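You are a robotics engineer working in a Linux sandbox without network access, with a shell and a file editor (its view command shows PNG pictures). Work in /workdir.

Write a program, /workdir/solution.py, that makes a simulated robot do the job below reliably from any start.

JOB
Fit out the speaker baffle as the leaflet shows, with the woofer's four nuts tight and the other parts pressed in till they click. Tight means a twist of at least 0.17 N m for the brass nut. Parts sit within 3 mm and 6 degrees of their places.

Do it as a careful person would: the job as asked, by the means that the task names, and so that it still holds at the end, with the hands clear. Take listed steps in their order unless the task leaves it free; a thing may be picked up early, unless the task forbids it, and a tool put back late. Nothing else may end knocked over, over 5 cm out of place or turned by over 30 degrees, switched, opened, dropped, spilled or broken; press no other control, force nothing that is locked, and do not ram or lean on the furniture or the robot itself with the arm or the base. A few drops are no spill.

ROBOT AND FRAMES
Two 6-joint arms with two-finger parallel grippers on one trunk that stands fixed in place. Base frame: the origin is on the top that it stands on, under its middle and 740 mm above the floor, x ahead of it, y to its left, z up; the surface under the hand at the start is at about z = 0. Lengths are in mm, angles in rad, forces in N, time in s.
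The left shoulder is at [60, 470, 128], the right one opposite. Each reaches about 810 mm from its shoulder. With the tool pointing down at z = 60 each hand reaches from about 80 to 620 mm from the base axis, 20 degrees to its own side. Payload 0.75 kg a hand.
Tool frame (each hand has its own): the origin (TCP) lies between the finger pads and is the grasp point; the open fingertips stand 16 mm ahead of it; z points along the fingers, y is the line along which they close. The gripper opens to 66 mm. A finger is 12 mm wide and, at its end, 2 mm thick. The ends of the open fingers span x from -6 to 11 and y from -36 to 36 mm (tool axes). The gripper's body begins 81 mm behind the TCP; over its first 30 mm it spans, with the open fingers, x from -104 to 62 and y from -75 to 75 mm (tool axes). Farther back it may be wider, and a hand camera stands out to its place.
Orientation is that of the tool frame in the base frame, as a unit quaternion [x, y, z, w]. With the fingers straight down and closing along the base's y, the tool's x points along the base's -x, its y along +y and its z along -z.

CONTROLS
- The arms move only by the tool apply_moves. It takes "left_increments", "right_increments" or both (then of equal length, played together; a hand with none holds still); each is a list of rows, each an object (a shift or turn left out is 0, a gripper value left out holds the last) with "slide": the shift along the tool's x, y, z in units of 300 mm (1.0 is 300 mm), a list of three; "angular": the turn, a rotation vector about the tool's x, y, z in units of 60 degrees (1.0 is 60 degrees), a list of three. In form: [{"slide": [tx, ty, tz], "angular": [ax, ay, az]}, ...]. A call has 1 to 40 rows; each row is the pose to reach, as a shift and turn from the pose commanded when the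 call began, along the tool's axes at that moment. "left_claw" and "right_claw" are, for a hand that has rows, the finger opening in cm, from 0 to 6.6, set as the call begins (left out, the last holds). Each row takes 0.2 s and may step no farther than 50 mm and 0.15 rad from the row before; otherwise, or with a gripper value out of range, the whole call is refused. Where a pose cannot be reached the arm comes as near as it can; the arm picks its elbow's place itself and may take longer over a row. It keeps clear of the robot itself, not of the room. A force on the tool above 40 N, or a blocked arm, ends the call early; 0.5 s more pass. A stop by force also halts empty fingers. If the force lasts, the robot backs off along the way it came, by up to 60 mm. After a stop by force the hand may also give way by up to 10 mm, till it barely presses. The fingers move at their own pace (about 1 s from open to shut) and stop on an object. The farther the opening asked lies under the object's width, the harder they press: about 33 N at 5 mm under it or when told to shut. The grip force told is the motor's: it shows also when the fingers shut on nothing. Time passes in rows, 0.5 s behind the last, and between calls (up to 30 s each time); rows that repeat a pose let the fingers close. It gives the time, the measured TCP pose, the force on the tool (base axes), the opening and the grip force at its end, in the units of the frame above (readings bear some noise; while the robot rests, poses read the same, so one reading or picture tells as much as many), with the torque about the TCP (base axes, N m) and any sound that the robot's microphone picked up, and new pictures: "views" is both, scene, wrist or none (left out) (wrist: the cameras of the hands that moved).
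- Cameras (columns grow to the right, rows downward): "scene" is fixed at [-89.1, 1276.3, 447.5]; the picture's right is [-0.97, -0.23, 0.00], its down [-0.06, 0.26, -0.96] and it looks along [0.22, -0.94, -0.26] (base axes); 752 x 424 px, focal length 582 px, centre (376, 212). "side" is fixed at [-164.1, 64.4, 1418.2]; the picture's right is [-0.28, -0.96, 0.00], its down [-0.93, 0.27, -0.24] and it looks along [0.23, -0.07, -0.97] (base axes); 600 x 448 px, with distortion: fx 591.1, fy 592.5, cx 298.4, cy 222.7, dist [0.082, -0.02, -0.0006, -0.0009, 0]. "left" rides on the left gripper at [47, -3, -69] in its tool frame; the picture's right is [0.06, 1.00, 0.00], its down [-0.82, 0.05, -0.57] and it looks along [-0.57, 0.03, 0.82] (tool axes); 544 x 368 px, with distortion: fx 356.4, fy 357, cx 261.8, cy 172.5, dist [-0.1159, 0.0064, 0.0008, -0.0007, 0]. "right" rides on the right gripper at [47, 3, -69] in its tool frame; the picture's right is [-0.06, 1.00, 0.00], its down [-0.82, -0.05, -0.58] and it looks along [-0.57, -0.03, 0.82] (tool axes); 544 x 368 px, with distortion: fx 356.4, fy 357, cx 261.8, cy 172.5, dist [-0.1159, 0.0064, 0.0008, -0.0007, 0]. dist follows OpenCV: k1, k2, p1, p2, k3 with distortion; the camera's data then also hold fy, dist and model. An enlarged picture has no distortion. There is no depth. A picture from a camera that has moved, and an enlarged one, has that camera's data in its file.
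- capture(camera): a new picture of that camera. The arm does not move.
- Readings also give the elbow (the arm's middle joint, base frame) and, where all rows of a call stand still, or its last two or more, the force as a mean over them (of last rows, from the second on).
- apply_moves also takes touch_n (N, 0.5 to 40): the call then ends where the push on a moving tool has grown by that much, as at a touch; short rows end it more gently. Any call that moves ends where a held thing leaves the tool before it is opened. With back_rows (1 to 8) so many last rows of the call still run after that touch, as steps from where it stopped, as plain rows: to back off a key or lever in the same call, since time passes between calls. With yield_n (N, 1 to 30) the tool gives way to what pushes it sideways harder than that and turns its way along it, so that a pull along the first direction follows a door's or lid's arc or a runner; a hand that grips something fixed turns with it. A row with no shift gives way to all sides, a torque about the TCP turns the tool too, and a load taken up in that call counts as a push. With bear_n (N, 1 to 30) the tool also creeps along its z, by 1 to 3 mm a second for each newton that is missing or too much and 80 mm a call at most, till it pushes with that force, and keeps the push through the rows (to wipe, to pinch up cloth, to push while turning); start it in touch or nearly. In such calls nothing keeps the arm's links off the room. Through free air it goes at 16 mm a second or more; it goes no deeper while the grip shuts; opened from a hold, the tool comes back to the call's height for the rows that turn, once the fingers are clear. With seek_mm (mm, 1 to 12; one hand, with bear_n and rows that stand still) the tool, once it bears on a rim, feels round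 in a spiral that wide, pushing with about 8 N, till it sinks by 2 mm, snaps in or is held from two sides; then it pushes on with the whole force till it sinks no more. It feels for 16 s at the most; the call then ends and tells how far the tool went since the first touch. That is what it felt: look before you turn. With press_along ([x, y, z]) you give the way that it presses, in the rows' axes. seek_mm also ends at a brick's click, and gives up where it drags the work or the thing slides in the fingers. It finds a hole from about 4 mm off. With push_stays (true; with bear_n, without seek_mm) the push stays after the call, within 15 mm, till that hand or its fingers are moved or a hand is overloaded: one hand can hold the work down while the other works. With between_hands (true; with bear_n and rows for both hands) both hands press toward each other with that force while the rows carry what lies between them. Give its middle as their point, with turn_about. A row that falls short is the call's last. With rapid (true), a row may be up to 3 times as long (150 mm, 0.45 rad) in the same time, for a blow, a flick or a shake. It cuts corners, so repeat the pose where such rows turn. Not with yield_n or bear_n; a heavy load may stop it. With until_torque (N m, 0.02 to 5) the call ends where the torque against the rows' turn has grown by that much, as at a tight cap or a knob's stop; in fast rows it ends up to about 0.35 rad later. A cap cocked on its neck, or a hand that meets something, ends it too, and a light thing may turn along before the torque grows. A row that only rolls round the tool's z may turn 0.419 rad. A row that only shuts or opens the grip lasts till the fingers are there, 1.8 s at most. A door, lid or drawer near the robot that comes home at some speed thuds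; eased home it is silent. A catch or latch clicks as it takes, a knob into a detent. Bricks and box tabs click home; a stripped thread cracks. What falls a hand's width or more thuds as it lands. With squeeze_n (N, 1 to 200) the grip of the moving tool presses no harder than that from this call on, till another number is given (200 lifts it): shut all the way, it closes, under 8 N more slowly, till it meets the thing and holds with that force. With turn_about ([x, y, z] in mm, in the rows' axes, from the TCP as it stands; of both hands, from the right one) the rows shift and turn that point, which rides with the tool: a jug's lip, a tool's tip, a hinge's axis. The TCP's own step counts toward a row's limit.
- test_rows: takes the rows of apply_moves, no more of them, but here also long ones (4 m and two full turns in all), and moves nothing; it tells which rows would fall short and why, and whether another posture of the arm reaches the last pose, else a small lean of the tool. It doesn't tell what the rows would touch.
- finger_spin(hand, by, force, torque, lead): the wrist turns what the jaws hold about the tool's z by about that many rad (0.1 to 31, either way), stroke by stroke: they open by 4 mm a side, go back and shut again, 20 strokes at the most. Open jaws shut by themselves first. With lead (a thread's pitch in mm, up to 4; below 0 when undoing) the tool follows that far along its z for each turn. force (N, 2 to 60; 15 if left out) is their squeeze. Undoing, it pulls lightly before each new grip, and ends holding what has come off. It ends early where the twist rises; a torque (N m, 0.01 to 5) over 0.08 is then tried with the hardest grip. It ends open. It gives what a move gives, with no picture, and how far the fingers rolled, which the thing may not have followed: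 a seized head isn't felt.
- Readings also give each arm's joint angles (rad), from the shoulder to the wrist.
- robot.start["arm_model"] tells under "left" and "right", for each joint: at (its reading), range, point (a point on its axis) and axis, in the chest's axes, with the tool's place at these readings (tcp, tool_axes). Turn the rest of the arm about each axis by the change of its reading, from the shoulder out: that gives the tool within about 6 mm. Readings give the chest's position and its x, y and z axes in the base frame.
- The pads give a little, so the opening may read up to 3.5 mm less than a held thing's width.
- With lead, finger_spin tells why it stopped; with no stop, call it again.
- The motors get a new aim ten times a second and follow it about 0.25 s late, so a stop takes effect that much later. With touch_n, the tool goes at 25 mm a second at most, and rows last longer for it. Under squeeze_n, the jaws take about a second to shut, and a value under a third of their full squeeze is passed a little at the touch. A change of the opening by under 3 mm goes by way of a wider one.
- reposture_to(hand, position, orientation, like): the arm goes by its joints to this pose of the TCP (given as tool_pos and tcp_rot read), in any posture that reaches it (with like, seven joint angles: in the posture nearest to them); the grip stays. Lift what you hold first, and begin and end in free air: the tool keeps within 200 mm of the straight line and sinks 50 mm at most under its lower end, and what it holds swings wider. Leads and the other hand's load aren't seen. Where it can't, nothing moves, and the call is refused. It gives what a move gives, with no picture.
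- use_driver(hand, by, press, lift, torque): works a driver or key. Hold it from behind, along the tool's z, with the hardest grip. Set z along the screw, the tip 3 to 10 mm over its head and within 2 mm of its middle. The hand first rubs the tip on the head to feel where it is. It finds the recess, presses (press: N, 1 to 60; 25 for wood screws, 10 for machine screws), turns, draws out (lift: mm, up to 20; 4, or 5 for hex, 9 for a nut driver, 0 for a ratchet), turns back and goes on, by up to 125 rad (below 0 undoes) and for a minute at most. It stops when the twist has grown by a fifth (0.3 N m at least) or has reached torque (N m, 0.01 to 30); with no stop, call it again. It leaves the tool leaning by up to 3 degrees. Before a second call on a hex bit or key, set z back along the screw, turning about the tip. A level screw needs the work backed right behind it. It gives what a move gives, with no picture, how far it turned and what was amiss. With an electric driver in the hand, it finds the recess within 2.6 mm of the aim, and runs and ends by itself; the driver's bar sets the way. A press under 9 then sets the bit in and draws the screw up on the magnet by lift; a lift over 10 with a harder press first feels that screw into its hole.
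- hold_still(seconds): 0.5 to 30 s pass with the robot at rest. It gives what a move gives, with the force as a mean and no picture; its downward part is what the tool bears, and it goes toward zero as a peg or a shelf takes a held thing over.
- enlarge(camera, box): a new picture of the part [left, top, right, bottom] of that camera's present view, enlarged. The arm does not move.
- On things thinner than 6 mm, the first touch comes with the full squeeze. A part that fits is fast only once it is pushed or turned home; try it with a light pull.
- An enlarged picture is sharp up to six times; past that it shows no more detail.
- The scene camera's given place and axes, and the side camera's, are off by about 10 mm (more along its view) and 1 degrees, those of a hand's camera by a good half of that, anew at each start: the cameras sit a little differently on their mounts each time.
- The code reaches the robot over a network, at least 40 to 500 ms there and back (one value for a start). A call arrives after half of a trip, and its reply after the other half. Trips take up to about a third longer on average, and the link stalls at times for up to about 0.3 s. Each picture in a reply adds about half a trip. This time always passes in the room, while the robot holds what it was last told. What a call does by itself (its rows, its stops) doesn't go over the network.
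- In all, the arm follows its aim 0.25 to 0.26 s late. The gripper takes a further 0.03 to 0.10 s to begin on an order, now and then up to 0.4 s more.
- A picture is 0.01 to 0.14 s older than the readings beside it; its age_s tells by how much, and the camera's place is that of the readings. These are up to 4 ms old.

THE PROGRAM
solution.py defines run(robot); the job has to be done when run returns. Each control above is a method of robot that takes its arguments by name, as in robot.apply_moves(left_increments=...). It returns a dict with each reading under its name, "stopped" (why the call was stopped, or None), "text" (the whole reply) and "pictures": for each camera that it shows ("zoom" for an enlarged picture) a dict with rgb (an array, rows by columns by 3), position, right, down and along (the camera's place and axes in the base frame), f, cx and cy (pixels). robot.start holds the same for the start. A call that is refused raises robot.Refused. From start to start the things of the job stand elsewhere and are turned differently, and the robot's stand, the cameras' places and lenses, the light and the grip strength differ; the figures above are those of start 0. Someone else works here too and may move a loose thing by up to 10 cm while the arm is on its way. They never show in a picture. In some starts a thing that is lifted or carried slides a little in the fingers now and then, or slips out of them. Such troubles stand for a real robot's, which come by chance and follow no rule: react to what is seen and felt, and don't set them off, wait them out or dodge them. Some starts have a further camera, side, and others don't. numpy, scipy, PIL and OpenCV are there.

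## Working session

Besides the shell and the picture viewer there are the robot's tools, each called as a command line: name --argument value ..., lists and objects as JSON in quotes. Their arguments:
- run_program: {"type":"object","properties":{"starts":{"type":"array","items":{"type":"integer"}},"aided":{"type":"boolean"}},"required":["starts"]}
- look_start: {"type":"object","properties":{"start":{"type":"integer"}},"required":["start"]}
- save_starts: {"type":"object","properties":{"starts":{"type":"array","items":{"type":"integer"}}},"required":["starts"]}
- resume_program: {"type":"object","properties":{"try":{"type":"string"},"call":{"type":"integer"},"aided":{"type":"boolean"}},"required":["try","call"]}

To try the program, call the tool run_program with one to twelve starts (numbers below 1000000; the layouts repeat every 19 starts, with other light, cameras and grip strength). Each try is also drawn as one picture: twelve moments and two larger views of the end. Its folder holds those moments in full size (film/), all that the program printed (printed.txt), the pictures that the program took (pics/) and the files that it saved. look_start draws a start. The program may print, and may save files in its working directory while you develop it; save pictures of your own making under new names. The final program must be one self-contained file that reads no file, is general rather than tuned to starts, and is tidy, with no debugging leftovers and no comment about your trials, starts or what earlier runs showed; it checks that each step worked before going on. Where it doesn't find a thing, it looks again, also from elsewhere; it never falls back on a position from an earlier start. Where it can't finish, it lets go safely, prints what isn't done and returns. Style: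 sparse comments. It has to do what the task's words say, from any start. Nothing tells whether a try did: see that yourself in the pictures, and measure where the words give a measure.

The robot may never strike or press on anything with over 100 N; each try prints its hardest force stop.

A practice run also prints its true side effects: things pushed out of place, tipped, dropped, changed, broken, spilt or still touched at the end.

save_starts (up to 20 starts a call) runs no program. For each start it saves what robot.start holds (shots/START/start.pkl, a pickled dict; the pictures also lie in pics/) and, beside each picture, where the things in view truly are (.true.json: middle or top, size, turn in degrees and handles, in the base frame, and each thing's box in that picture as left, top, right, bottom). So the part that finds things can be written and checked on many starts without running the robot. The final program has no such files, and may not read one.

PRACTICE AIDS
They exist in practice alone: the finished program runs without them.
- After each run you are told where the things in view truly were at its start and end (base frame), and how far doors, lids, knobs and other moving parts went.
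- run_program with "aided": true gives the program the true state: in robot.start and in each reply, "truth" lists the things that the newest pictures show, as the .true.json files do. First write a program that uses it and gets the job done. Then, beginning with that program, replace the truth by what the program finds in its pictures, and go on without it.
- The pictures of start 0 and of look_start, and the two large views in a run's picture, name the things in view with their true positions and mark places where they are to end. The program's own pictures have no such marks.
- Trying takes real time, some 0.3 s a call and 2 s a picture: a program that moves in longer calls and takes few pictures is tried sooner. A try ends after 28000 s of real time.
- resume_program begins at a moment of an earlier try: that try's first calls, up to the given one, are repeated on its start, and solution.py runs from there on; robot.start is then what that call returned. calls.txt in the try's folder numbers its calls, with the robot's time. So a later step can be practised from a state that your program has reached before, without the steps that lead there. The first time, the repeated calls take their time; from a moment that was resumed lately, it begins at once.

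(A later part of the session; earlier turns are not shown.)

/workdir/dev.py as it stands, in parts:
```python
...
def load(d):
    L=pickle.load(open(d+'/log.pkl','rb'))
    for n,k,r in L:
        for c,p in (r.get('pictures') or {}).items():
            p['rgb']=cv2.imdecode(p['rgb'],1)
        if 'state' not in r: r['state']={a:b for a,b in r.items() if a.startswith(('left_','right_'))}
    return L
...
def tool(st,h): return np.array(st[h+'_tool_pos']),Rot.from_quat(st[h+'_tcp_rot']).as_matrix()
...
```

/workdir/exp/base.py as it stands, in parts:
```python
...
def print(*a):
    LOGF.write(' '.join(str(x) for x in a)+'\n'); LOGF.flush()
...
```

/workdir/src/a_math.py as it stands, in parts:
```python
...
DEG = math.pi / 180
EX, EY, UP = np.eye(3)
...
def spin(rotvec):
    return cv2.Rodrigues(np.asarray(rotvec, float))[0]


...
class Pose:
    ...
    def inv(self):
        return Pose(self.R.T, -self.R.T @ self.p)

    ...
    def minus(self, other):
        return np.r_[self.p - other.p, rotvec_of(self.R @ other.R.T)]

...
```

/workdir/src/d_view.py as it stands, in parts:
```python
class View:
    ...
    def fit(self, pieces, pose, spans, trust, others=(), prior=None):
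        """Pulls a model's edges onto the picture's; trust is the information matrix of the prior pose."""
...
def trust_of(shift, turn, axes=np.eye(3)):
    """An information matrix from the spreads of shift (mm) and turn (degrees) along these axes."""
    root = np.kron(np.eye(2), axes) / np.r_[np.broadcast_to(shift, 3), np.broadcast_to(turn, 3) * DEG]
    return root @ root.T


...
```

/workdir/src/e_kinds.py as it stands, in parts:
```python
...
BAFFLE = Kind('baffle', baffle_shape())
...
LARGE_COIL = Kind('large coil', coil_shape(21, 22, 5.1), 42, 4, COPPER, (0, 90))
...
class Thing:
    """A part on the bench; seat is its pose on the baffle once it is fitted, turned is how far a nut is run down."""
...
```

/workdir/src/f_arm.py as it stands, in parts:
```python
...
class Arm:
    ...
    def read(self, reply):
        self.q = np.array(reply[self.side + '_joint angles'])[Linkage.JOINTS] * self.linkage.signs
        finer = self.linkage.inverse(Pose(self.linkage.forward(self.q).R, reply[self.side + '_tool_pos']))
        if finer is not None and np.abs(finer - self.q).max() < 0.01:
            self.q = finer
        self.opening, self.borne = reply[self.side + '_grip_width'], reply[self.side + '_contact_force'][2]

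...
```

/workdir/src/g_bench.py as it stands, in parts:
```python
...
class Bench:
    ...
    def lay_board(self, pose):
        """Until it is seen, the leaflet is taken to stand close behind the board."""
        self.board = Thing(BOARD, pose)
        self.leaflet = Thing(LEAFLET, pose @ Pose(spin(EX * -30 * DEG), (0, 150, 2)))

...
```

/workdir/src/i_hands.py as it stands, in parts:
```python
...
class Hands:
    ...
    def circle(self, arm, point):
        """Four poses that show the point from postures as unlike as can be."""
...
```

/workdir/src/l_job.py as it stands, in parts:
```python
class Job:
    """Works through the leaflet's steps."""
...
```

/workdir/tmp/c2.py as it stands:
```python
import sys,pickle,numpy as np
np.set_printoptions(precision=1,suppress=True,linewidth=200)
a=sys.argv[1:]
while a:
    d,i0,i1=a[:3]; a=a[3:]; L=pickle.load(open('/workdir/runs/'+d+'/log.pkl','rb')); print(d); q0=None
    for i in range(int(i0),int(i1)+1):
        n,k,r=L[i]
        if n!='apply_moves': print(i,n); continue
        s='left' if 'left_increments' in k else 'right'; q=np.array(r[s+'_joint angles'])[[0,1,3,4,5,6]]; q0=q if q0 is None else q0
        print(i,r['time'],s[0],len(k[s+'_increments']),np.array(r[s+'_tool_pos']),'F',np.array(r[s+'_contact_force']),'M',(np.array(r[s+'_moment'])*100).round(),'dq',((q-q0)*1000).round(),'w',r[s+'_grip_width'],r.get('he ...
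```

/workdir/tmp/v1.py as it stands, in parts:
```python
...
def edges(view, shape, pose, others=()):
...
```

```bash
cd /workdir; python3 tmp/c2.py 026_start44 128 162 026_start50 146 170 026_start45 146 160 026_start54 222 234 026_start55 148 160 | cut -c1-190
```

```text
026_start44
128 224.8 r 1 [380.6 -37.4  91.2] F [4.  4.5 1.1] M [-15.   7.  -3.] dq [0. 0. 0. 0. 0. 0.] w 15.6  
129 225.7 r 1 [381.5 -37.1  90.7] F [2.  3.4 1.9] M [-17.   6.  -4.] dq [ 0.  0.  2.  0. -6.  0.] w 15.6  
130 226.6 r 1 [381.8 -36.9  90.5] F [1.  4.  0.9] M [-14.   3.   2.] dq [ 0.  0.  2.  2. -7.  0.] w 15.6  
131 227.5 r 1 [381.8 -36.6  90. ] F [2.3 3.6 2.3] M [-11.   7.  -1.] dq [  0.   0.   4.   2. -11.   0.] w 15.6  
132 228.4 r 1 [381.8 -36.6  89.7] F [0.9 1.5 1.9] M [-9.  9. -3.] dq [  0.   0.   6.   2. -12.  -2.] w 15.6  
133 229.5 r 1 [381.9 -36.8  89.3] F [-3.  -5.8 -1.9] M [10. -4.  0.] dq [  0.   0.   6.   0. -12.  -2.] w 15.6  
134 230.4 r 1 [381.8 -37.1  89.2] F [0.2 1.7 2.3] M [-11.  13.   0.] dq [  0.   0.   6.  -2. -11.  -2.] w 15.6  
135 231.3 r 1 [381.5 -36.5  88. ] F [1.3 2.1 1.5] M [-8.  9.  0.] dq [  2.   0.   9.  -2. -16.   0.] w 15.6  
136 232.3 r 1 [381.3 -36.6  85.9] F [2.4 2.  2.1] M [-9. 15. -1.] dq [  2.   0.  16.  -2. -23.   0.] w 15.6  
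137 233.2 r 1 [381.1 -37.   84.2] F [1.8 2.4 2.3] M [-9. 12. -2.] dq [  2.   0.  21.  -2. -28.   0.] w 15.6  
138 234.1 r 1 [380.5 -37.5  82.1] F [-5.2 -6.7 -1. ] M [12. -7.  3.] dq [  2.   4.  21.  -2. -25.   0.] w 15.6  
139 235.0 r 1 [380.4 -37.5  81.9] F [-0.4 -1.5  1.3] M [-14.   8.   1.] dq [  2.   6.  21.  -2. -25.   0.] w 15.6  
140 235.9 r 1 [380.5 -37.5  81.8] F [-1.  -2.   5.4] M [-12.   3.  -2.] dq [  2.   6.  21.  -2. -25.   0.] w 15.6 snap 
141 236.8 r 1 [381.8 -37.1  84. ] F [-4.3 -6.4 -2. ] M [14. -7.  0.] dq [  2.   6.  14.  -3. -21.   0.] w 15.6 pop 
142 238.9 r 6 [382.3 -36.2 118.5] F [ 0.  -1.3 -2.7] M [12. -6.  1.] dq [  2.   4. -97.  -5.  92.   0.] w 15.6  
143 242.0 r 12 [316.7 -41.5  89.1] F [2.4 2.1 1.2] M [-10.   8.  -1.] dq [  99. -165.  297.   -2. -136. 1143.] w 40.5  
144 capture
145 244.3 r 6 [318.2 -39.9  82.3] F [0.1 1.1 1.3] M [-10.   8.   3.] dq [  99. -162.  313.   -2. -170. 1145.] w 40.5  
146 245.2 r 1 [318.  -40.5  77.9] F [-1.2 -1.8  2. ] M [ 8. -2. -2.] dq [  99. -155.  316.   -2. -173. 1149.] w 40.5  
147 246.1 r 1 [317.9 -40.7  77.1] F [0.3 1.4 2.8] M [-12.   9.   5.] dq [  99. -153.  318.   -2. -175. 1149.] w 40.5  
148 247.0 r 1 [317.7 -41.   75.5] F [0.1 0.6 2.2] M [-10.   8.   3.] dq [  99. -153.  323.   -2. -178. 1149.] w 40.5  
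149 248.1 r 1 [318.  -41.5  73.1] F [-1.3 -1.4  1.7] M [-12.   5.   7.] dq [  98. -150.  323.   -2. -180. 1149.] w 40.5  
150 249.0 r 1 [318.7 -41.7  72.2] F [ 0.8 -0.1  2.3] M [-9.  0.  2.] dq [  96. -148.  325.   -2. -184. 1147.] w 40.5  
151 249.9 r 1 [318.7 -41.8  71.7] F [-0.8  0.1  1.2] M [-14.   3.   0.] dq [  96. -146.  327.   -2. -184. 1147.] w 40.5  
152 250.8 r 1 [318.8 -41.5  70.2] F [0.2 0.3 2.1] M [-13.   5.  -1.] dq [  96. -145.  329.   -2. -189. 1147.] w 40.5  
153 251.7 r 1 [318.6 -41.9  66.9] F [-1.7 -2.9  0.3] M [ 9. -5. -2.] dq [  96. -139.  329.   -2. -189. 1147.] w 40.5  
154 252.6 r 1 [317.9 -42.5  65.5] F [0.7 0.9 1.4] M [-14.   0.   1.] dq [  96. -139.  332.   -2. -191. 1147.] w 40.5  
155 253.5 r 1 [318.  -42.2  65.2] F [0.4 0.8 2.4] M [-9.  1.  1.] dq [  96. -138.  332.   -2. -192. 1147.] w 40.5  
156 254.4 r 1 [318.1 -41.8  63.4] F [0.1 0.5 1.4] M [-16.   1.   0.] dq [  96. -134.  334.   -2. -196. 1147.] w 40.5  
157 255.3 r 1 [318.5 -41.4  62. ] F [ 0.4 -0.1  2.2] M [-14.   1.   0.] dq [  96. -132.  334.    0. -201. 1147.] w 40.5  
158 256.3 r 1 [318.5 -41.7  60.6] F [0.1 1.4 2.3] M [-14.   5.   2.] dq [  96. -132.  339.    0. -206. 1147.] w 40.5  
159 257.2 r 1 [318.2 -41.7  59.5] F [0.8 0.6 9.1] M [-2.  2.  3.] dq [  96. -132.  341.    0. -208. 1147.] w 40.6 snap 
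160 258.1 r 1 [318.2 -41.7  59.5] F [ 0.6  0.4 14.5] M [-25.  15. -10.] dq [  96. -132.  343.    0. -211. 1147.] w 40.6  
161 259.2 r 1 [317.8 -42.2  59.7] F [1.1 0.5 4.2] M [-6.  8. -1.] dq [  96. -132.  343.    0. -208. 1147.] w 40.6  
162 261.1 r 6 [317.3 -42.3  88.7] F [-0.6  0.3 -3.7] M [ 9. -6. -1.] dq [  98. -150.  271.    0. -105. 1145.] w 40.7  
026_start50
146 227.4 r 3 [ 328.2 -285.7  115.2] F [1.  0.7 3.4] M [-11.  11.   2.] dq [0. 0. 0. 0. 0. 0.] w 30.2  
147 capture
148 229.5 r 6 [ 331.6 -286.8   95.6] F [-0.1  0.7  2.7] M [-10.   9.   2.] dq [ -5.  42.  23.  -5. -54.  -2.] w 16.2  
149 230.4 r 1 [ 331.1 -285.5   93.1] F [0.1 0.6 1.7] M [-6. 13.  1.] dq [ -2.  47.  26.  -5. -59.   3.] w 16.2  
150 231.2 r 1 [ 330.5 -285.1   91.4] F [1.  0.2 1.7] M [-7. 10.  2.] dq [  0.  49.  30.  -5. -66.   5.] w 16.2  
151 232.0 r 1 [ 330.  -285.4   89.6] F [0.1 0.4 2.5] M [-7. 13.  2.] dq [  2.  51.  35.  -5. -72.   5.] w 16.2  
152 232.9 r 1 [ 330.  -285.4   88.6] F [0.2 0.1 1.9] M [-9. 14.  1.] dq [  2.  53.  36.  -5. -75.   5.] w 16.2  
153 233.8 r 1 [ 330.3 -285.1   86. ] F [0.5 0.4 2.6] M [-11.  12.   3.] dq [  2.  54.  45.  -4. -91.   5.] w 16.2  
154 234.7 r 1 [ 329.7 -285.3   84.5] F [0.9 0.1 2.9] M [-11.  10.   3.] dq [  2.  54.  50.  -4. -98.   5.] w 16.2  
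155 235.5 r 1 [ 330. -285.   84.] F [1.4 0.5 2.6] M [-8. 10.  0.] dq [   2.   54.   50.   -4. -101.    5.] w 16.2  
156 236.3 r 1 [ 329.6 -285.1   83.4] F [ 0.6 -2.1 10.6] M [-12.  24.   6.] dq [   2.   54.   52.   -4. -103.    5.] w 16.2 snap 
157 237.2 r 1 [ 329.6 -285.1   83.4] F [ 1.6 -0.4 10.4] M [-16.  26.   6.] dq [   2.   54.   54.   -4. -103.    5.] w 16.2 pop 
158 239.0 r 6 [ 328.8 -285.3  116.4] F [ 0.7  0.7 -4. ] M [  7. -12.   5.] dq [ 3.  5. -9. -4. 12.  0.] w 16.2  
159 241.2 r 8 [ 262.7 -287.2   92.7] F [1.2 0.5 2.6] M [-4. 13. -2.] dq [ 134. -131.  225.   -4.  -91.  661.] w 41.4  
160 capture
161 243.3 r 6 [ 265.8 -288.3   71.7] F [0.3 1.  2.5] M [-14.   9.   1.] dq [ 120.  -84.  256.    0. -166.  649.] w 41.4  
162 244.2 r 1 [ 264.1 -286.9   69.7] F [1.3 0.  3.3] M [-7. 15. -2.] dq [ 129.  -78.  260.    0. -173.  657.] w 41.4  
163 245.0 r 1 [ 263.9 -286.6   68.4] F [ 0.7 -0.4  2.3] M [-6. 12. -1.] dq [ 129.  -77.  263.    0. -178.  657.] w 41.4  
164 245.8 r 1 [ 264.1 -286.6   67.3] F [1.2 0.8 2.9] M [-3. 14.  0.] dq [ 129.  -73.  265.    0. -183.  657.] w 41.4  
165 246.7 r 1 [ 263.8 -286.8   65.6] F [1.4 0.2 2.4] M [-9. 13. -5.] dq [ 129.  -71.  269.    0. -189.  657.] w 41.4  
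166 247.5 r 1 [ 264.3 -286.2   63.5] F [-0.9  0.6  2.7] M [-10.  13.  -3.] dq [ 129.  -64.  270.    0. -197.  657.] w 41.4  
167 248.3 r 1 [ 264.  -286.8   62.5] F [0.7 1.6 3.1] M [-10.  13.   3.] dq [ 129.  -64.  274.    0. -201.  657.] w 41.4  
168 249.2 r 1 [ 264.1 -286.8   61.6] F [-1.1 -0.3 12. ] M [-35.  24.  -4.] dq [ 129.  -61.  276.    0. -204.  654.] w 41.4 snap 
169 250.0 r 1 [ 264.1 -286.8   61.5] F [-1.1  0.5 16.9] M [-38.  34.  -3.] dq [ 129.  -61.  276.   -2. -206.  657.] w 41.4  
170 250.8 r 1 [ 264.1 -286.8   61.6] F [-3.5 -1.2 11.5] M [-11.   9.   0.] dq [ 131.  -63.  276.   -2. -206.  659.] w 41.4  
026_start45
146 233.6 r 1 [ 377.4 -129.    93.5] F [0.5 0.7 1.8] M [-14.   9.   2.] dq [0. 0. 0. 0. 0. 0.] w 16.5  
147 234.5 r 1 [ 376.6 -129.9   90.6] F [-3.1 -4.2  0. ] M [ 4.  0. -1.] dq [0. 5. 0. 0. 4. 5.] w 16.5  
148 235.3 r 1 [ 376.9 -130.1   89.7] F [-2.2 -2.2  0.9] M [-3. 11.  1.] dq [ 0.  7.  0. -1.  4.  5.] w 16.5  
149 236.1 r 1 [ 377.2 -129.7   89.2] F [-2.3 -2.4  2.2] M [-6. 10. -1.] dq [ 0.  9.  0. -1.  2.  5.] w 16.5  
150 236.9 r 1 [ 377.7 -129.3   88. ] F [-0.6 -1.4  1.3] M [-12.  10.  -3.] dq [ 0. 12.  0. -3. -1.  5.] w 16.5  
151 237.7 r 1 [ 377.9 -128.6   86.7] F [-0.8 -1.1  1.7] M [-7. 14.  1.] dq [ 2. 14.  0. -3. -5.  6.] w 16.5  
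152 238.5 r 1 [ 378.3 -128.2   84.2] F [1.1 0.6 1.4] M [-10.   9.   0.] dq [  2.  14.   9.  -3. -22.   1.] w 16.5  
153 239.3 r 1 [ 378.3 -128.2   83.7] F [-0.8  0.5  0.2] M [-6.  0. -1.] dq [  2.  14.  10.  -3. -26.   1.] w 16.5  
154 240.1 r 1 [ 378.5 -127.9   83. ] F [0.3 0.8 2.2] M [-13.   8.   0.] dq [  2.  16.  12.  -1. -28.   1.] w 16.5  
155 240.9 r 1 [ 378.4 -128.1   82.7] F [ 2.3 -0.7  8.7] M [-20.  15.  -5.] dq [  2.  16.  14.  -1. -29.   1.] w 16.5 snap 
156 241.9 r 1 [ 378.  -128.6   82.8] F [ 0.4 -0.6  9.7] M [-17.  14.   4.] dq [  2.  16.  12.  -1. -26.   1.] w 16.5  
157 243.8 r 6 [ 377.2 -128.8  112.7] F [-0.1 -0.4 -2.8] M [13. -9. -3.] dq [  2.  -9. -54.  -3.  79.   1.] w 16.5 pop 
158 246.4 r 10 [ 310.1 -130.5   91.6] F [2.7 2.1 2.4] M [-10.   7.   0.] dq [ 116. -136.  215.   -1.  -78.  907.] w 41.5  
159 capture
160 248.4 r 6 [ 313.3 -131.9   76.1] F [-1.  -0.2  1.7] M [-10.   9.   2.] dq [ 109. -111.  237.    0. -122.  890.] w 41.5  
026_start54
222 capture
223 390.9 l 6 [383.4  65.9  97.5] F [ 1.8 -0.9  1.8] M [8. 9. 1.] dq [0. 0. 0. 0. 0. 0.] w 16.3  
224 391.8 l 1 [383.8  65.7  94.1] F [-2.3  2.  -0.1] M [-8. -9. -2.] dq [-2.  7.  1.  0. -3.  0.] w 16.3  
225 392.6 l 1 [383.4  66.2  92.1] F [-1.1  1.9  1.2] M [ 2.  6. -2.] dq [-2. 11.  1.  0. -1. -1.] w 16.3  
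226 393.5 l 1 [383.4  66.1  90.5] F [-3.   3.3  0.4] M [6. 2. 1.] dq [-2. 14.  1.  0. -1.  0.] w 16.3  
227 394.4 l 1 [383.6  66.1  88.9] F [-2.2  2.2  0.9] M [ 7.  8. -1.] dq [-2. 16.  1.  0. -3.  0.] w 16.3  
228 395.3 l 1 [384.5  64.9  85.9] F [ 1.9 -2.3  1.1] M [ 6. 12. -1.] dq [ -2.  16.  12.   0. -22.  -1.] w 16.3  
229 396.2 l 1 [384.7  64.6  84.9] F [ 1.7 -1.9  2.1] M [ 5. 10. -1.] dq [ -2.  16.  14.   0. -28.  -1.] w 16.3  
230 397.1 l 1 [384.8  64.5  84.6] F [ 0.6 -0.8  2.2] M [ 9. 12. -2.] dq [ -2.  18.  15.   0. -29.  -1.] w 16.3  
231 397.9 l 1 [385.   64.1  84.3] F [ 1.8 -1.6  2.2] M [ 6. 12.  1.] dq [ -2.  18.  15.   0. -33.  -1.] w 16.3  
232 398.8 l 1 [384.9  64.   83.8] F [ 1.5 -3.1 11.3] M [13. 21. -4.] dq [ -2.  18.  17.   0. -35.  -1.] w 16.3 snap, pop 
233 399.7 l 1 [384.6  64.5  84.8] F [-4.8  6.3 -1.3] M [-13.  -7.   4.] dq [ -2.  18.  12.   0. -28.   0.] w 16.3  
234 401.5 l 6 [385.3  64.4 113.2] F [-1.5 -0.1 -2.3] M [ -7. -10.   0.] dq [ -2.  19. -84.   0.  84.   0.] w 16.3  
026_start55
148 capture
149 221.3 r 6 [ 380.8 -339.1   94.6] F [ 0.4 -0.3  1.6] M [-5. 15.  1.] dq [0. 0. 0. 0. 0. 0.] w 15.6  
150 222.1 r 1 [ 381.9 -339.8   91.8] F [1.  0.2 2. ] M [-4. 16.  1.] dq [ -2.   5.   5.  -3. -14.   0.] w 15.6  
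151 222.9 r 1 [ 381.8 -340.1   91. ] F [0.5 0.5 1.8] M [-5. 19. -1.] dq [ -2.   5.   7.  -3. -16.   0.] w 15.6  
152 223.7 r 1 [ 381.2 -340.2   89.7] F [0.2 0.  2.5] M [-2. 17. -3.] dq [ -2.   5.  12.  -3. -23.   0.] w 15.6  
153 224.4 r 1 [ 380.6 -340.4   88.4] F [-0.7  1.   1.7] M [ 0. 18.  2.] dq [ -2.   5.  17.  -3. -28.   0.] w 15.6  
154 225.2 r 1 [ 380.8 -340.4   86.4] F [-1.  -0.1  2. ] M [-5. 20. -1.] dq [ -2.  10.  17.  -3. -30.   0.] w 15.6  
155 226.0 r 1 [ 381.5 -340.3   85.2] F [-0.8 -0.4  1.5] M [-6. 18. -1.] dq [ -2.  14.  17.  -3. -33.   0.] w 15.6  
156 226.8 r 1 [ 382.1 -340.    84. ] F [0.9 0.3 1.9] M [ 0. 15. -1.] dq [ -2.  16.  19.  -3. -40.   0.] w 15.6  
157 227.6 r 1 [ 382.1 -339.9   82.8] F [-0.8 -1.1  5.4] M [-5. 13. -5.] dq [ -2.  19.  19.  -3. -42.   0.] w 15.6 snap 
158 228.4 r 1 [ 381.8 -340.1   82.9] F [-1.5 -0.6  0.4] M [  8. -20.   4.] dq [ -2.  19.  19.  -5. -39.   0.] w 15.6  
159 230.2 r 6 [ 381.9 -339.8  116.8] F [ 0.3  0.  -4.6] M [  4. -18.   0.] dq [ -2. -23. -51.  -5.  80.   0.] w 15.6  
160 test_rows
```

```bash
cd /workdir; grep -av crept runs/026_start40/out.txt | cut -c1-240 | sed -n '/DONE crossover/,$p' | head -50; ls runs/026_start40/o_* | tail -12; cat tmp/pics.py
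```

```text
DONE crossover board clicks 1 158.20
 recognise large coil moved [-0.7  1.7  3.2] foot [ 249.1 -360.2    6.8] tilt 17.96 0.84 188
  truth T[238, -364, 16] tilt 16 yaw 42 163.40
large coil right final 2.49 lean 0.00 to [ 0.  63.5 11. ] tilt 0.00 t 163.40
 before grasp [-0.2 -0.1  0.2 -0.7  0.4  3. ] 0.69 277 T[238, -364, 16] tilt 16 yaw 42
 gripped 41.40 of 42 [-0.1 -0.6 -0.1] F[ 0.6 -1.8 10.4] Mz 0.04 w 41.4/20 t 173 
 in hand [ 9.8  0.2 -3.   0.   2.3 -0. ] [12.4  0.2 16.6] 0.27 241 40.40
 carrier [-0.4 -0.2  0.9] yaw -89.56 z 10.87 0.72 222 0.66 118
 in hand [ 9.9  0.2 -2.7  0.2  4.  -0. ] [12.5  0.2 16.9] 0.26 248 40.40
 carrier [ 0.1  0.1 -0.5] yaw -89.51 z 10.32 0.70 217 0.67 118
 hover [ 2.  -0.7 30.8] [-0.2  0.2  0.1] F[4.3 3.2 4.4] Mz 0.05 w 40.4/20 t 180 
 carrier [-0.3  0.6  0.3] yaw -89.53 z 10.59 0.44 537 0.64 115
 review [ 0.3  0.4 -8. ] tilt 0.12 0.11 128 T[324, -97, 65] tilt 33 yaw -18 T[265, 30, 29] tilt 0 yaw -90
SETBACK the large coil is not in its place 199.40 
 recognise large coil moved [ -6.2 -11.5  -0.9] foot [329.4 -98.9  44.7] tilt 0.20 0.32 243
  truth T[324, -97, 65] tilt 33 yaw -18 204.80
 candidates large coil []
SETBACK the large coil is not where it was 223.30 
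 candidates woofer [(np.float64(1.05), [329.0, 297.0, 39.0], 0)]
 candidates large coil []
 candidates small coil [(np.float64(1.69), [262.0, -256.0, 19.0], 1)]
 candidates tweeter [(np.float64(0.97), [372.0, -263.0, 25.0], 0)]
 candidates brass nut [(np.float64(1.85), [233.0, 386.0, 18.0], 0), (np.float64(1.76), [86.0, 346.0, 8.0], 0), (np.float64(1.72), [271.0, 432.0, 9.0], 0), (np.float64(1.61), [134.0, 52.0, 10.0], 0)]
 candidates large capacitor [(np.float64(1.19), [443.0, -133.0, 12.0], 89)]
 candidates resistor [(np.float64(1.19), [173.0, -370.0, 6.0], 90), (np.float64(0.85), [168.0, 335.0, 10.0], 91), (np.float64(0.6), [152.0, -548.0, 7.0], 0)]
 candidates small capacitor [(np.float64(0.87), [32.0, -312.0, 13.0], 1)]
 candidates port tube [(np.float64(0.94), [325.0, -324.0, 43.0], 0), (np.float64(0.67), [146.0, -153.0, 15.0], 97), (np.float64(0.49), [142.0, 387.0, 5.0], 95)]
SETBACK the large coil was not found 320.70 
 candidates woofer [(np.float64(1.07), [329.0, 296.0, 39.0], 0)]
 candidates large coil [(np.float64(1.11), [269.0, -253.0, 20.0], 2)]
 candidates small coil []
 candidates tweeter [(np.float64(1.01), [371.0, -264.0, 27.0], 1)]
 candidates brass nut [(np.float64(1.75), [271.0, 432.0, 9.0], 0), (np.float64(1.74), [233.0, 386.0, 18.0], 0), (np.float64(1.64), [86.0, 346.0, 9.0], 0), (np.float64(1.59), [135.0, 52.0, 10.0], 0)]
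 candidates large capacitor [(np.float64(1.11), [443.0, -133.0, 12.0], 90), (np.float64(0.75), [144.0, 47.0, 10.0], 91), (np.float64(0.66), [144.0, 23.0, 11.0], 91)]
 candidates resistor [(np.float64(1.22), [173.0, -371.0, 6.0], 90), (np.float64(0.85), [169.0, 334.0, 10.0], 91), (np.float64(0.82), [169.0, 384.0, 11.0], 90)]
 candidates small capacitor [(np.float64(0.71), [20.0, -309.0, 11.0], 0)]
 candidates port tube [(np.float64(0.7), [325.0, -324.0, 43.0], 1), (np.float64(0.68), [146.0, -213.0, 14.0], 95), (np.float64(0.58), [144.0, 265.0, 12.0], 90)]
 recognise large coil moved [-0.6 -1.4 -0.4] foot [ 268.5 -254.1    8.5] tilt 0.41 0.21 285
  truth T[324, -97, 65] tilt 33 yaw -18 455.10
 candidates large coil []
SETBACK the large coil is not where it was 467.60 
 candidates woofer [(np.float64(1.05), [328.0, 296.0, 39.0], 0)]
 candidates large coil []
 candidates small coil [(np.float64(1.64), [262.0, -256.0, 19.0], 1)]
 candidates tweeter [(np.float64(1.0), [372.0, -264.0, 26.0], 0)]
 candidates brass nut [(np.float64(1.86), [233.0, 387.0, 19.0], 0), (np.float64(1.73), [87.0, 346.0, 8.0], 0), (np.float64(1.7), [271.0, 432.0, 9.0], 0), (np.float64(1.23), [135.0, 52.0, 10.0], 0)]
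 candidates large capacitor [(np.float64(1.15), [443.0, -132.0, 11.0], 90)]
 candidates resistor [(np.float64(1.3), [172.0, -370.0, 7.0], 90), (np.float64(0.87), [168.0, 335.0, 11.0], 90), (np.float64(0.78), [170.0, 385.0, 15.0], 1)]
 candidates small capacitor [(np.float64(0.69), [20.0, -308.0, 13.0], 0), (np.float64(0.67), [20.0, -308.0, 13.0], 0)]
 candidates port tube [(np.float64(0.86), [324.0, -324.0, 44.0], 0), (np.float64(0.67), [141.0, 271.0, 13.0], 97), (np.float64(0.65), [146.0, -215.0, 15.0], 96)]
runs/026_start40/o_077_hovercrossover_board.jpg
runs/026_start40/o_096_hovercrossover_board.jpg
runs/026_start40/o_096_reviewcrossover_board.jpg
runs/026_start40/o_098_seelarge_coil.jpg
runs/026_start40/o_101_prelarge_coil.jpg
runs/026_start40/o_107_hoverlarge_coil.jpg
runs/026_start40/o_109_hoverlarge_coil.jpg
runs/026_start40/o_133_hoverlarge_coil.jpg
runs/026_start40/o_133_reviewlarge_coil.jpg
runs/026_start40/o_137_seelarge_coil.jpg
runs/026_start40/o_253_seelarge_coil.jpg
runs/026_start40/o_418_seelarge_coil.jpg
import pickle,cv2,numpy as np,sys
# pics.py RUN i,j,k [scale] [x0 y0 x1 y1]
L=pickle.load(open('/workdir/runs/'+sys.argv[1]+'/log.pkl','rb')); s=float(sys.argv[3]) if len(sys.argv)>3 else 1.4
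box=list(map(int,sys.argv[4:8])) or [0,0,544,368]
def pic(i):
    while not L[i][2].get('pictures'): i-=1
    p=list(L[i][2]['pictures'].values())[0]; im=cv2.resize(cv2.imdecode(p['rgb'],1)[:,:,::-1],(544,368),interpolation=cv2.INTER_AREA)
    im=cv2.resize(im[box[1]:box[3],box[0]:box[2]],None,fx=s,fy=s,interpolation=cv2.INTER_CUBIC); cv2.putText(im,str(i),(4,16),0,0.6,(0,0,255),2); return im
ims=[pic(int(i)) for i in sys.argv[2].split(',')]; w=max(1,1600//ims[0].shape[1])
while len(ims)%w and len(ims)>w: ims.append(ims[0]*0)
cv2.imwrite('/workdir/tmp/v.png',np.vstack([np.hstack(ims[i:i+w]) for i in range(0,len(ims),w)]))
```

```bash
cd /workdir; python3 tmp/pics.py 026_start40 101,107,109,133,137,98 0.97; python3 tmp/c2.py 026_start40 101 133 | cut -c1-170
```

```text
026_start40
101 170.2 r 2 [ 238.  -371.9   53.8] F [-2.8 -1.8 -1. ] M [-1. -7. -5.] dq [0. 0. 0. 0. 0. 0.] w 55.6  
102 171.9 r 6 [ 238.  -363.5   26.5] F [-0.4  0.   2.1] M [-1. 13.  5.] dq [  39.   98.   40.   59. -136.  -47.] w 55.6  
103 173.4 r 1 [ 237.9 -363.2   26.2] F [ 0.6 -1.8 10.4] M [ 1. 12.  4.] dq [  42.   98.   40.   59. -138.  -47.] w 41.4  
104 174.6 r 3 [ 239.  -363.2   44.7] F [-0.4  0.6  0.5] M [ 4. -8. -5.] dq [ 41.  41.   7.  21. -54.   4.] w 40.4  
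105 178.2 r 15 [335.9 -97.7 101.5] F [-4.6 -5.8 -3.5] M [13. -7.  1.] dq [  737.   796. -1232.  -390.   480.  1755.] w 40.4  
106 capture
107 179.9 r 3 [334.9 -97.   94.3] F [4.3 3.2 4.4] M [-16.   5.   5.] dq [  737.   786. -1194.  -383.   428.  1746.] w 40.4  
108 capture
109 181.2 r 1 [335.1 -96.7  93.5] F [ 1.8  0.  11.5] M [-22.  17.   2.] dq [  737.   784. -1189.  -383.   419.  1746.] w 40.5  
110 182.0 r 1 [334.9 -96.4  92.7] F [-0.4 -2.7  9.1] M [-2.  3.  1.] dq [  739.   784. -1185.  -386.   414.  1746.] w 39.9  
111 182.7 r 1 [334.8 -96.4  92.6] F [ 3.6  0.  11.5] M [-24.   1.   2.] dq [  739.   784. -1185.  -386.   414.  1741.] w 39.9  
112 183.5 r 1 [335.  -96.4  91.9] F [ 3.7  0.8 13.4] M [-26.   5.   2.] dq [  739.   784. -1184.  -384.   412.  1741.] w 40.0  
113 184.2 r 1 [334.8 -96.5  91.8] F [ 1.6 -2.9  9.5] M [  3. -13.   2.] dq [  739.   784. -1184.  -386.   412.  1744.] w 39.9  
114 185.0 r 1 [334.7 -96.6  91.6] F [ 3.2 -1.  12.9] M [-16.   1.   2.] dq [  741.   784. -1182.  -386.   412.  1746.] w 39.9  
115 185.8 r 1 [333.7 -97.9  89.5] F [ 3.7 -0.7 12.8] M [-23.   8.   2.] dq [  741.   784. -1175.  -386.   409.  1746.] w 40.3  
116 186.5 r 1 [333.5 -98.   89.3] F [ 4.  -3.  12.4] M [-26.   1.   3.] dq [  741.   784. -1175.  -386.   409.  1748.] w 40.4  
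117 187.3 r 1 [333.4 -97.8  88.8] F [ 3.5 -2.8 13. ] M [-31.   2.   3.] dq [  741.   784. -1171.  -384.   405.  1749.] w 40.4  
118 188.0 r 1 [331.7 -99.3  83. ] F [-1.9 -9.2  8.6] M [-3. -7.  0.] dq [  741.   796. -1171.  -384.   412.  1749.] w 40.7  
119 188.8 r 1 [331.4 -99.5  81.8] F [-1.1 -7.4 13.1] M [-35.   8.   2.] dq [  741.   800. -1171.  -383.   414.  1749.] w 40.1  
120 189.6 r 1 [332.  -98.1  80.9] F [-0.6 -6.9 12.7] M [-36.   7.   1.] dq [  741.   800. -1171.  -383.   405.  1749.] w 40.2  
121 190.3 r 1 [332.3 -97.1  80.5] F [-0.8 -6.6 13.4] M [-34.  10.   0.] dq [  742.   800. -1170.  -383.   400.  1749.] w 40.1  
122 191.1 r 1 [332.7 -96.4  80.2] F [-1.3 -7.3 14. ] M [-32.   8.   2.] dq [  742.   802. -1170.  -383.   395.  1749.] w 40.2  
123 191.8 r 1 [333.3 -95.6  78.9] F [-1.2 -6.  13. ] M [-31.   8.   0.] dq [  742.   803. -1170.  -383.   388.  1749.] w 40.3  
124 192.6 r 1 [333.9 -95.1  78.2] F [ 0.8 -5.1 13.6] M [-30.   8.  -1.] dq [  742.   805. -1170.  -383.   384.  1749.] w 40.1  
125 193.3 r 1 [334.3 -94.2  76.5] F [ 2.1 -3.9 13.2] M [-25.   4.  -1.] dq [  742.   808. -1170.  -383.   377.  1749.] w 40.4  
126 194.1 r 1 [334.5 -94.   76. ] F [ 1.3 -2.4 13. ] M [-24.   3.   2.] dq [  742.   808. -1168.  -383.   376.  1749.] w 40.0  
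127 194.9 r 1 [334.7 -93.7  74.1] F [ 4.1 -0.3 14.1] M [-25.   5.  -1.] dq [  742.   810. -1164.  -383.   365.  1748.] w 40.5  
128 195.6 r 1 [334.8 -93.6  73.6] F [ 3.2 -2.8 15.3] M [-23.   3.   0.] dq [  742.   810. -1163.  -383.   362.  1748.] w 40.4  
129 196.4 r 1 [335.  -93.3  72.1] F [ 4.4 -0.1 15.1] M [-21.   4.   1.] dq [  742.   810. -1157.  -383.   355.  1748.] w 40.4  
130 197.7 r 1 [333.  -93.1  70.2] F [1.6 2.2 0.5] M [-2.  0. -1.] dq [  746.   810. -1150.  -381.   349.  1746.] w 52.0  
131 199.4 r 6 [330.5 -94.2 114.1] F [-1.2 -0.3 -3.2] M [  8. -11.  -3.] dq [  747.   770. -1238.  -381.   491.  1748.] w 52.0  
132 capture
133 200.9 r 1 [330.3 -93.7 114.7] F [-0.3 -1.8 -2.3] M [ 9. -1. -2.] dq [  749.   770. -1238.  -381.   489.  1749.] w 60.3  
```

View /workdir/tmp/v.png

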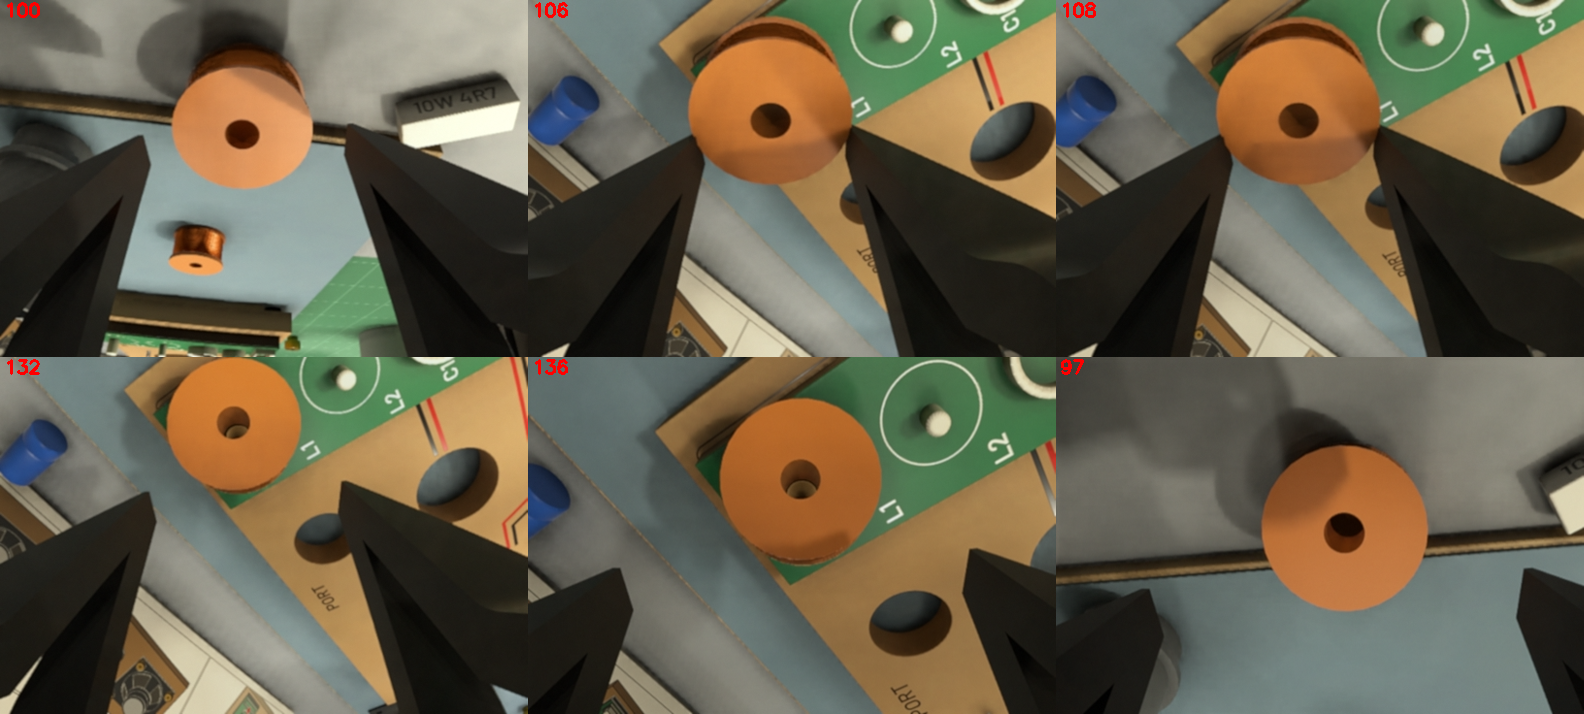

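```bash
cd /workdir; ls -t tmp/*.py | head -30; cat tmp/ed.py; for f in $(ls -t tmp/*.py | head -30); do grep -l views.pkl $f; done; for d in runs/02[0-6]_start*; do grep -a -E "final|relay|in hand" $d/out.txt | awk -v d=$d '/final|relay/{k=$1" "$2; next} {n=NF; if ($(n-2)<0.5) print d, k, $0}' ; done | grep -v 026_start55 | cut -c1-150 | head -80
```

```text
tmp/ins.py
tmp/ev.py
tmp/mc.py
tmp/e3.py
tmp/p3.py
tmp/e2.py
tmp/tilt.py
tmp/col.py
tmp/e1.py
tmp/end.py
tmp/pics.py
tmp/c2.py
tmp/ed.py
tmp/p4.py
tmp/p1.py
tmp/g2.py
tmp/g1.py
tmp/p2.py
tmp/f2.py
tmp/f1.py
tmp/w1.py
tmp/c1.py
tmp/r3.py
tmp/r2.py
tmp/r1.py
tmp/s1.py
tmp/j4.py
tmp/j3.py
tmp/j2.py
tmp/j1.py
def sub(p,a,b,n=1):
    p='/workdir/'+p; s=open(p).read(); assert s.count(a)>=1,(p,a); assert n==0 or s.count(a)==n,(p,a,s.count(a)); open(p,'w').write(s.replace(a,b))
def between(p,a,b,new):
    p='/workdir/'+p; s=open(p).read(); i=s.index(a); j=s.index(b,i) if b else len(s); open(p,'w').write(s[:i]+new+s[j:])
tmp/tilt.py
tmp/col.py
runs/024_start55 small capacitor  in hand [ -1.1  -0.3   1.1  -0.4 -11.9  -0.3] [  3.2 -12.9  11.8] 0.47 77 24.70
runs/026_start40 large coil  in hand [ 9.8  0.2 -3.   0.   2.3 -0. ] [12.4  0.2 16.6] 0.27 241 40.40
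runs/026_start40 large coil  in hand [ 9.9  0.2 -2.7  0.2  4.  -0. ] [12.5  0.2 16.9] 0.26 248 40.40
```

```bash
cd /workdir; cat tmp/tilt.py; for d in runs/0[12]*_start*; do grep -a -E "final|relay|in hand" $d/out.txt 2>/dev/null | awk -v d=$d '/final|relay/{k=$1"_"$2; sub(/_(left|right)/,"",k); next} {n=NF; print k, $(n-2), $(n-1)}' ; done | python3 -c "
import sys,collections,numpy as np
D=collections.defaultdict(list)
for l in sys.stdin:
    a=l.split()
    try: D[a[0]].append((float(a[1]),float(a[2])))
    except: pass
for k,v in D.items():
    v=np.array(v); print(k,len(v),np.percentile(v[:,0],[0,2,10,50]).round(2),np.percentile(v[:,1],[0,10,50]))
"; for d in runs/02[0-6]_start*; do grep -a crept $d/out.txt | python3 -c "
import sys,re,numpy as np
b=[]
for l in sys.stdin:
    m=re.search(r'met (\S+) F\[(.*?)\]',l)
    if m: b.append(float(m[2].split()[2])-float(m[1]))
if b: print('$d',np.percentile(b,[0,50,98,100]).round(1))
"; done
```

```text
import pickle,glob,sys,os
os.chdir('/tmp'); exec(''.join(open(f).read() for f in sorted(glob.glob('/workdir/src/*.py')))); np.set_printoptions(precision=1,suppress=True,linewidth=200)
for d in sorted(glob.glob('/workdir/runs/024_start*')+glob.glob('/workdir/runs/012_start*')):
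    if not os.path.exists(d+'/views.pkl'): continue
    L=pickle.load(open(d+'/log.pkl','rb')); V=pickle.load(open(d+'/views.pkl','rb')); S=next((v for v in V if 'survey' in v),None)
    if not S: continue
    tb=next(t for n,k,r in L for t in r.get('truth') or [] if t['name']=='speaker baffle'); off=(S['baffle'][1]-tb['centre'])*(1,1,0)
    for f in sorted(glob.glob(d+'/o_*_review*cap*')+glob.glob(d+'/o_*_reviewresis*')):
        i=int(f.split('o_')[1].split('_')[0])-1; name=f.split('_review')[1][:-4].replace('_',' '); v=[v for v in V if v.get('i')==i][-1]
        r=L[i][2]; p=dict(list(r['pictures'].values())[0]); p['rgb']=cv2.imdecode(p['rgb'],1); view=View(p,Pose(v['R'],v['p']))
        T={t['name']:t for t in r['truth']}; c=T['crossover board']; slot=next(s for s in STEPS if s.kind.name==name)
        pose=flat(*(c['centre']+off)[:2],34,c['yaw']*DEG)
        pose=slide([view],CROSSOVER,[pose],pose.p+UP*11,12,1)[0]
        cf=view.fit(CROSSOVER.alone,pose,(10,6,4,3),trust_of((3,3,1.5),(.1,.1,1)))
        at=cf.pose@slot.place; out=[]
        for tr in (trust_of((0.5,0.5,1.5),6),trust_of((0.4,0.4,0.7),8)):
            fit=view.fit(slot.kind.alone,at,(14,9,6,4),tr,[(CROSSOVER.shape,cf.pose)])
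            out.append('tilt %.1f dz %.1f sh %.2f'%(angle_between(fit.pose.axis,at.axis)/DEG,fit.pose.p[2]-at.p[2],fit.share))
        print(d[-11:],name[:7],'true',T[name]['tilt'],T[name]['centre'][2],'| %.2f |'%cf.share,' | '.join(out))
woofer 57 [0.46 0.49 0.58 0.63] [224.  234.6 255. ]
brass_nut 174 [0.51 0.56 0.61 0.74] [69. 88. 91.]
port_tube 43 [0.59 0.62 0.67 0.72] [105. 187. 201.]
tweeter 36 [0.55 0.55 0.58 0.66] [220. 224. 232.]
crossover_board 46 [0.66 0.68 0.7  0.74] [227. 271. 276.]
large_coil 50 [0.26 0.27 0.73 0.78] [213. 215. 227.]
small_coil 47 [0.63 0.64 0.65 0.72] [ 76.  111.8 153. ]
resistor 54 [0.55 0.6  0.65 0.74] [ 68.  117.3 123.5]
small_capacitor 80 [0.47 0.49 0.51 0.72] [48. 66. 71.]
large_capacitor 45 [0.63 0.64 0.71 0.77] [ 99. 103. 109.]
runs/024_start39 [-2.8  1.3  2.6  2.9]
runs/024_start40 [-2.7  1.3  2.2  2.8]
runs/024_start43 [-2.7  1.2  2.3  2.7]
runs/024_start44 [-2.7  1.3  2.6  2.6]
runs/024_start45 [-2.9  1.7  2.7  2.9]
runs/024_start48 [-2.5  1.8  3.   3.3]
runs/024_start50 [-2.8  2.2  3.2  3.5]
runs/024_start53 [-3.9  1.8  2.8  3.7]
runs/024_start54 [-3.2  1.8  2.5  2.5]
runs/024_start55 [-4.4  1.6  3.   3.2]
runs/026_start40 [ 0.6 10.5 12.9 12.9]
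runs/026_start44 [-0.8  1.5  2.2  2.8]
runs/026_start45 [0.9 1.7 2.7 3.1]
runs/026_start50 [1.1 2.4 3.  3.2]
runs/026_start54 [-0.9  1.7  2.6  3.1]
runs/026_start55 [0.3 2.1 2.8 3.2]
```

```bash
cd /workdir; cat > tmp/off.py <<'E'
import pickle,glob,sys,os,time
os.chdir('/tmp'); exec(''.join(open(f).read() for f in sorted(glob.glob('/workdir/src/*.py')))); np.set_printoptions(precision=1,suppress=True,linewidth=200)
def log(*a): print(*[('%.2f'%x if isinstance(x,float) else x) for x in a])
def trace(*a): pass
def truth(*a): return ''
def draw(view, items, name):
    im = view.rgb[:, :, ::-1].astype(np.uint8).copy(); m = view.blind > 0; im[m] = im[m] // 2 + np.uint8([50, 0, 50])
    for k, (pieces, pose, others) in enumerate(items):
        for x, y in view.edges(pieces, pose, others)[1]: cv2.circle(im, (int(x * 8), int(y * 8)), 7, [(0, 0, 255), (0, 255, 0), (255, 0, 255), (255, 255, 0)][k % 4], -1, cv2.LINE_AA, 3)
    DRAWN.append(cv2.resize(im,(544,368)))
DRAWN=[]
def show():
    ims=DRAWN[:]
    while len(ims)%3 and len(ims)>3: ims.append(ims[0]*0)
    cv2.imwrite('/workdir/tmp/v.png',np.vstack([np.hstack(ims[i:i+3]) for i in range(0,len(ims),3)]))
def decode(p): return dict(p,rgb=cv2.imdecode(p['rgb'],1))
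class Past:
    def __init__(s,d):
        d='/workdir/runs/'+d; s.L=pickle.load(open(d+'/log.pkl','rb')); s.V=pickle.load(open(d+'/views.pkl','rb')); S=s.S=next(v for v in s.V if 'survey' in v)
        s.start=dict(s.L[0][2],pictures={c:decode(p) for c,p in s.L[0][2]['pictures'].items()}); s.Refused=Exception
        s.job=j=Job(s); s.arms={a.side:a for a in j.hands.arms}
        for a in j.hands.arms: a.errors=S['errors'][a.side]
        j.bench.baffle=Thing(BAFFLE,Pose(*S['baffle'])); j.bench.lay_board(Pose(*S['board']))
    def view(s,i):
        v=[v for v in s.V if v.get('i')==i][-1]; a=s.arms[v['side']]; a.q=v['q']; a.opening=v['opening']; a.errors=v['errors']
        return a,a.view(decode(list(s.L[i][2]['pictures'].values())[0]))
E
cat > tmp/h1.py <<'E'
exec(open('/workdir/tmp/off.py').read())
P=Past('026_start40'); arm,view=P.view(106); kind=LARGE_COIL; tool=arm.tool
held=Pose(np.diag([-1.,1,-1]),(2.6,0,19.6)); trust=trust_of((2, 0.7, 2), (1, 3, 1), tool.R)
t=time.time(); R=[]
for x,z,turn in itertools.product((-10,-5,0,5,10),(-4,0,4,8,12,16),(-36,-24,-12,0,12,24,36)):
    slid=tool@Pose(spin(EY*turn*DEG),(x,0,z))@held
    f=view.fit(kind.alone,slid,(14,8,5,4),trust); R.append((f.share,x,z,turn,f))
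print(time.time()-t); R.sort(key=lambda r:-r[0])
for r in R[:12]: print(round(r[0],2),r[1:4],(tool.inv()@r[4].pose).minus(held)*(1,1,1,57,57,57),r[4].count)
for r in R[:1]+R[5:6]: draw(view,[(kind.alone,r[4].pose,())],'')
show()
E
python3 tmp/h1.py
```

```text
2.28149151802063
0.75 (10, 12, 0) [10.4  0.3 16.2 -0.2  1.6  0. ] 252
0.75 (10, 16, 0) [10.4  0.3 16.3 -0.2  1.6  0. ] 252
0.75 (10, 12, 12) [10.5  0.3 16.2 -0.2  1.8 -0. ] 253
0.75 (10, 16, 12) [10.5  0.3 16.2 -0.2  1.7 -0. ] 253
0.74 (10, 8, 12) [10.5  0.3 16.2 -0.1  1.8  0. ] 251
0.74 (10, 16, 24) [10.5  0.2 16.2 -0.1  2.   0.1] 254
0.67 (10, 16, -12) [ 8.2 -0.  17.3  0.7 -3.2 -0. ] 236
0.66 (10, 16, -24) [ 8.2 -0.  17.3  0.7 -3.3 -0.1] 236
0.66 (5, 16, 0) [ 8.4 -0.  16.3  0.6 -3.4  0. ] 232
0.66 (10, 8, 0) [ 8.4 -0.  16.1  0.6 -3.4  0. ] 231
0.62 (5, 16, -12) [  4.5   0.2  14.6   0.  -13.8   0. ] 151
0.62 (10, 12, -12) [  4.6   0.1  14.4   0.2 -13.8   0. ] 150
```

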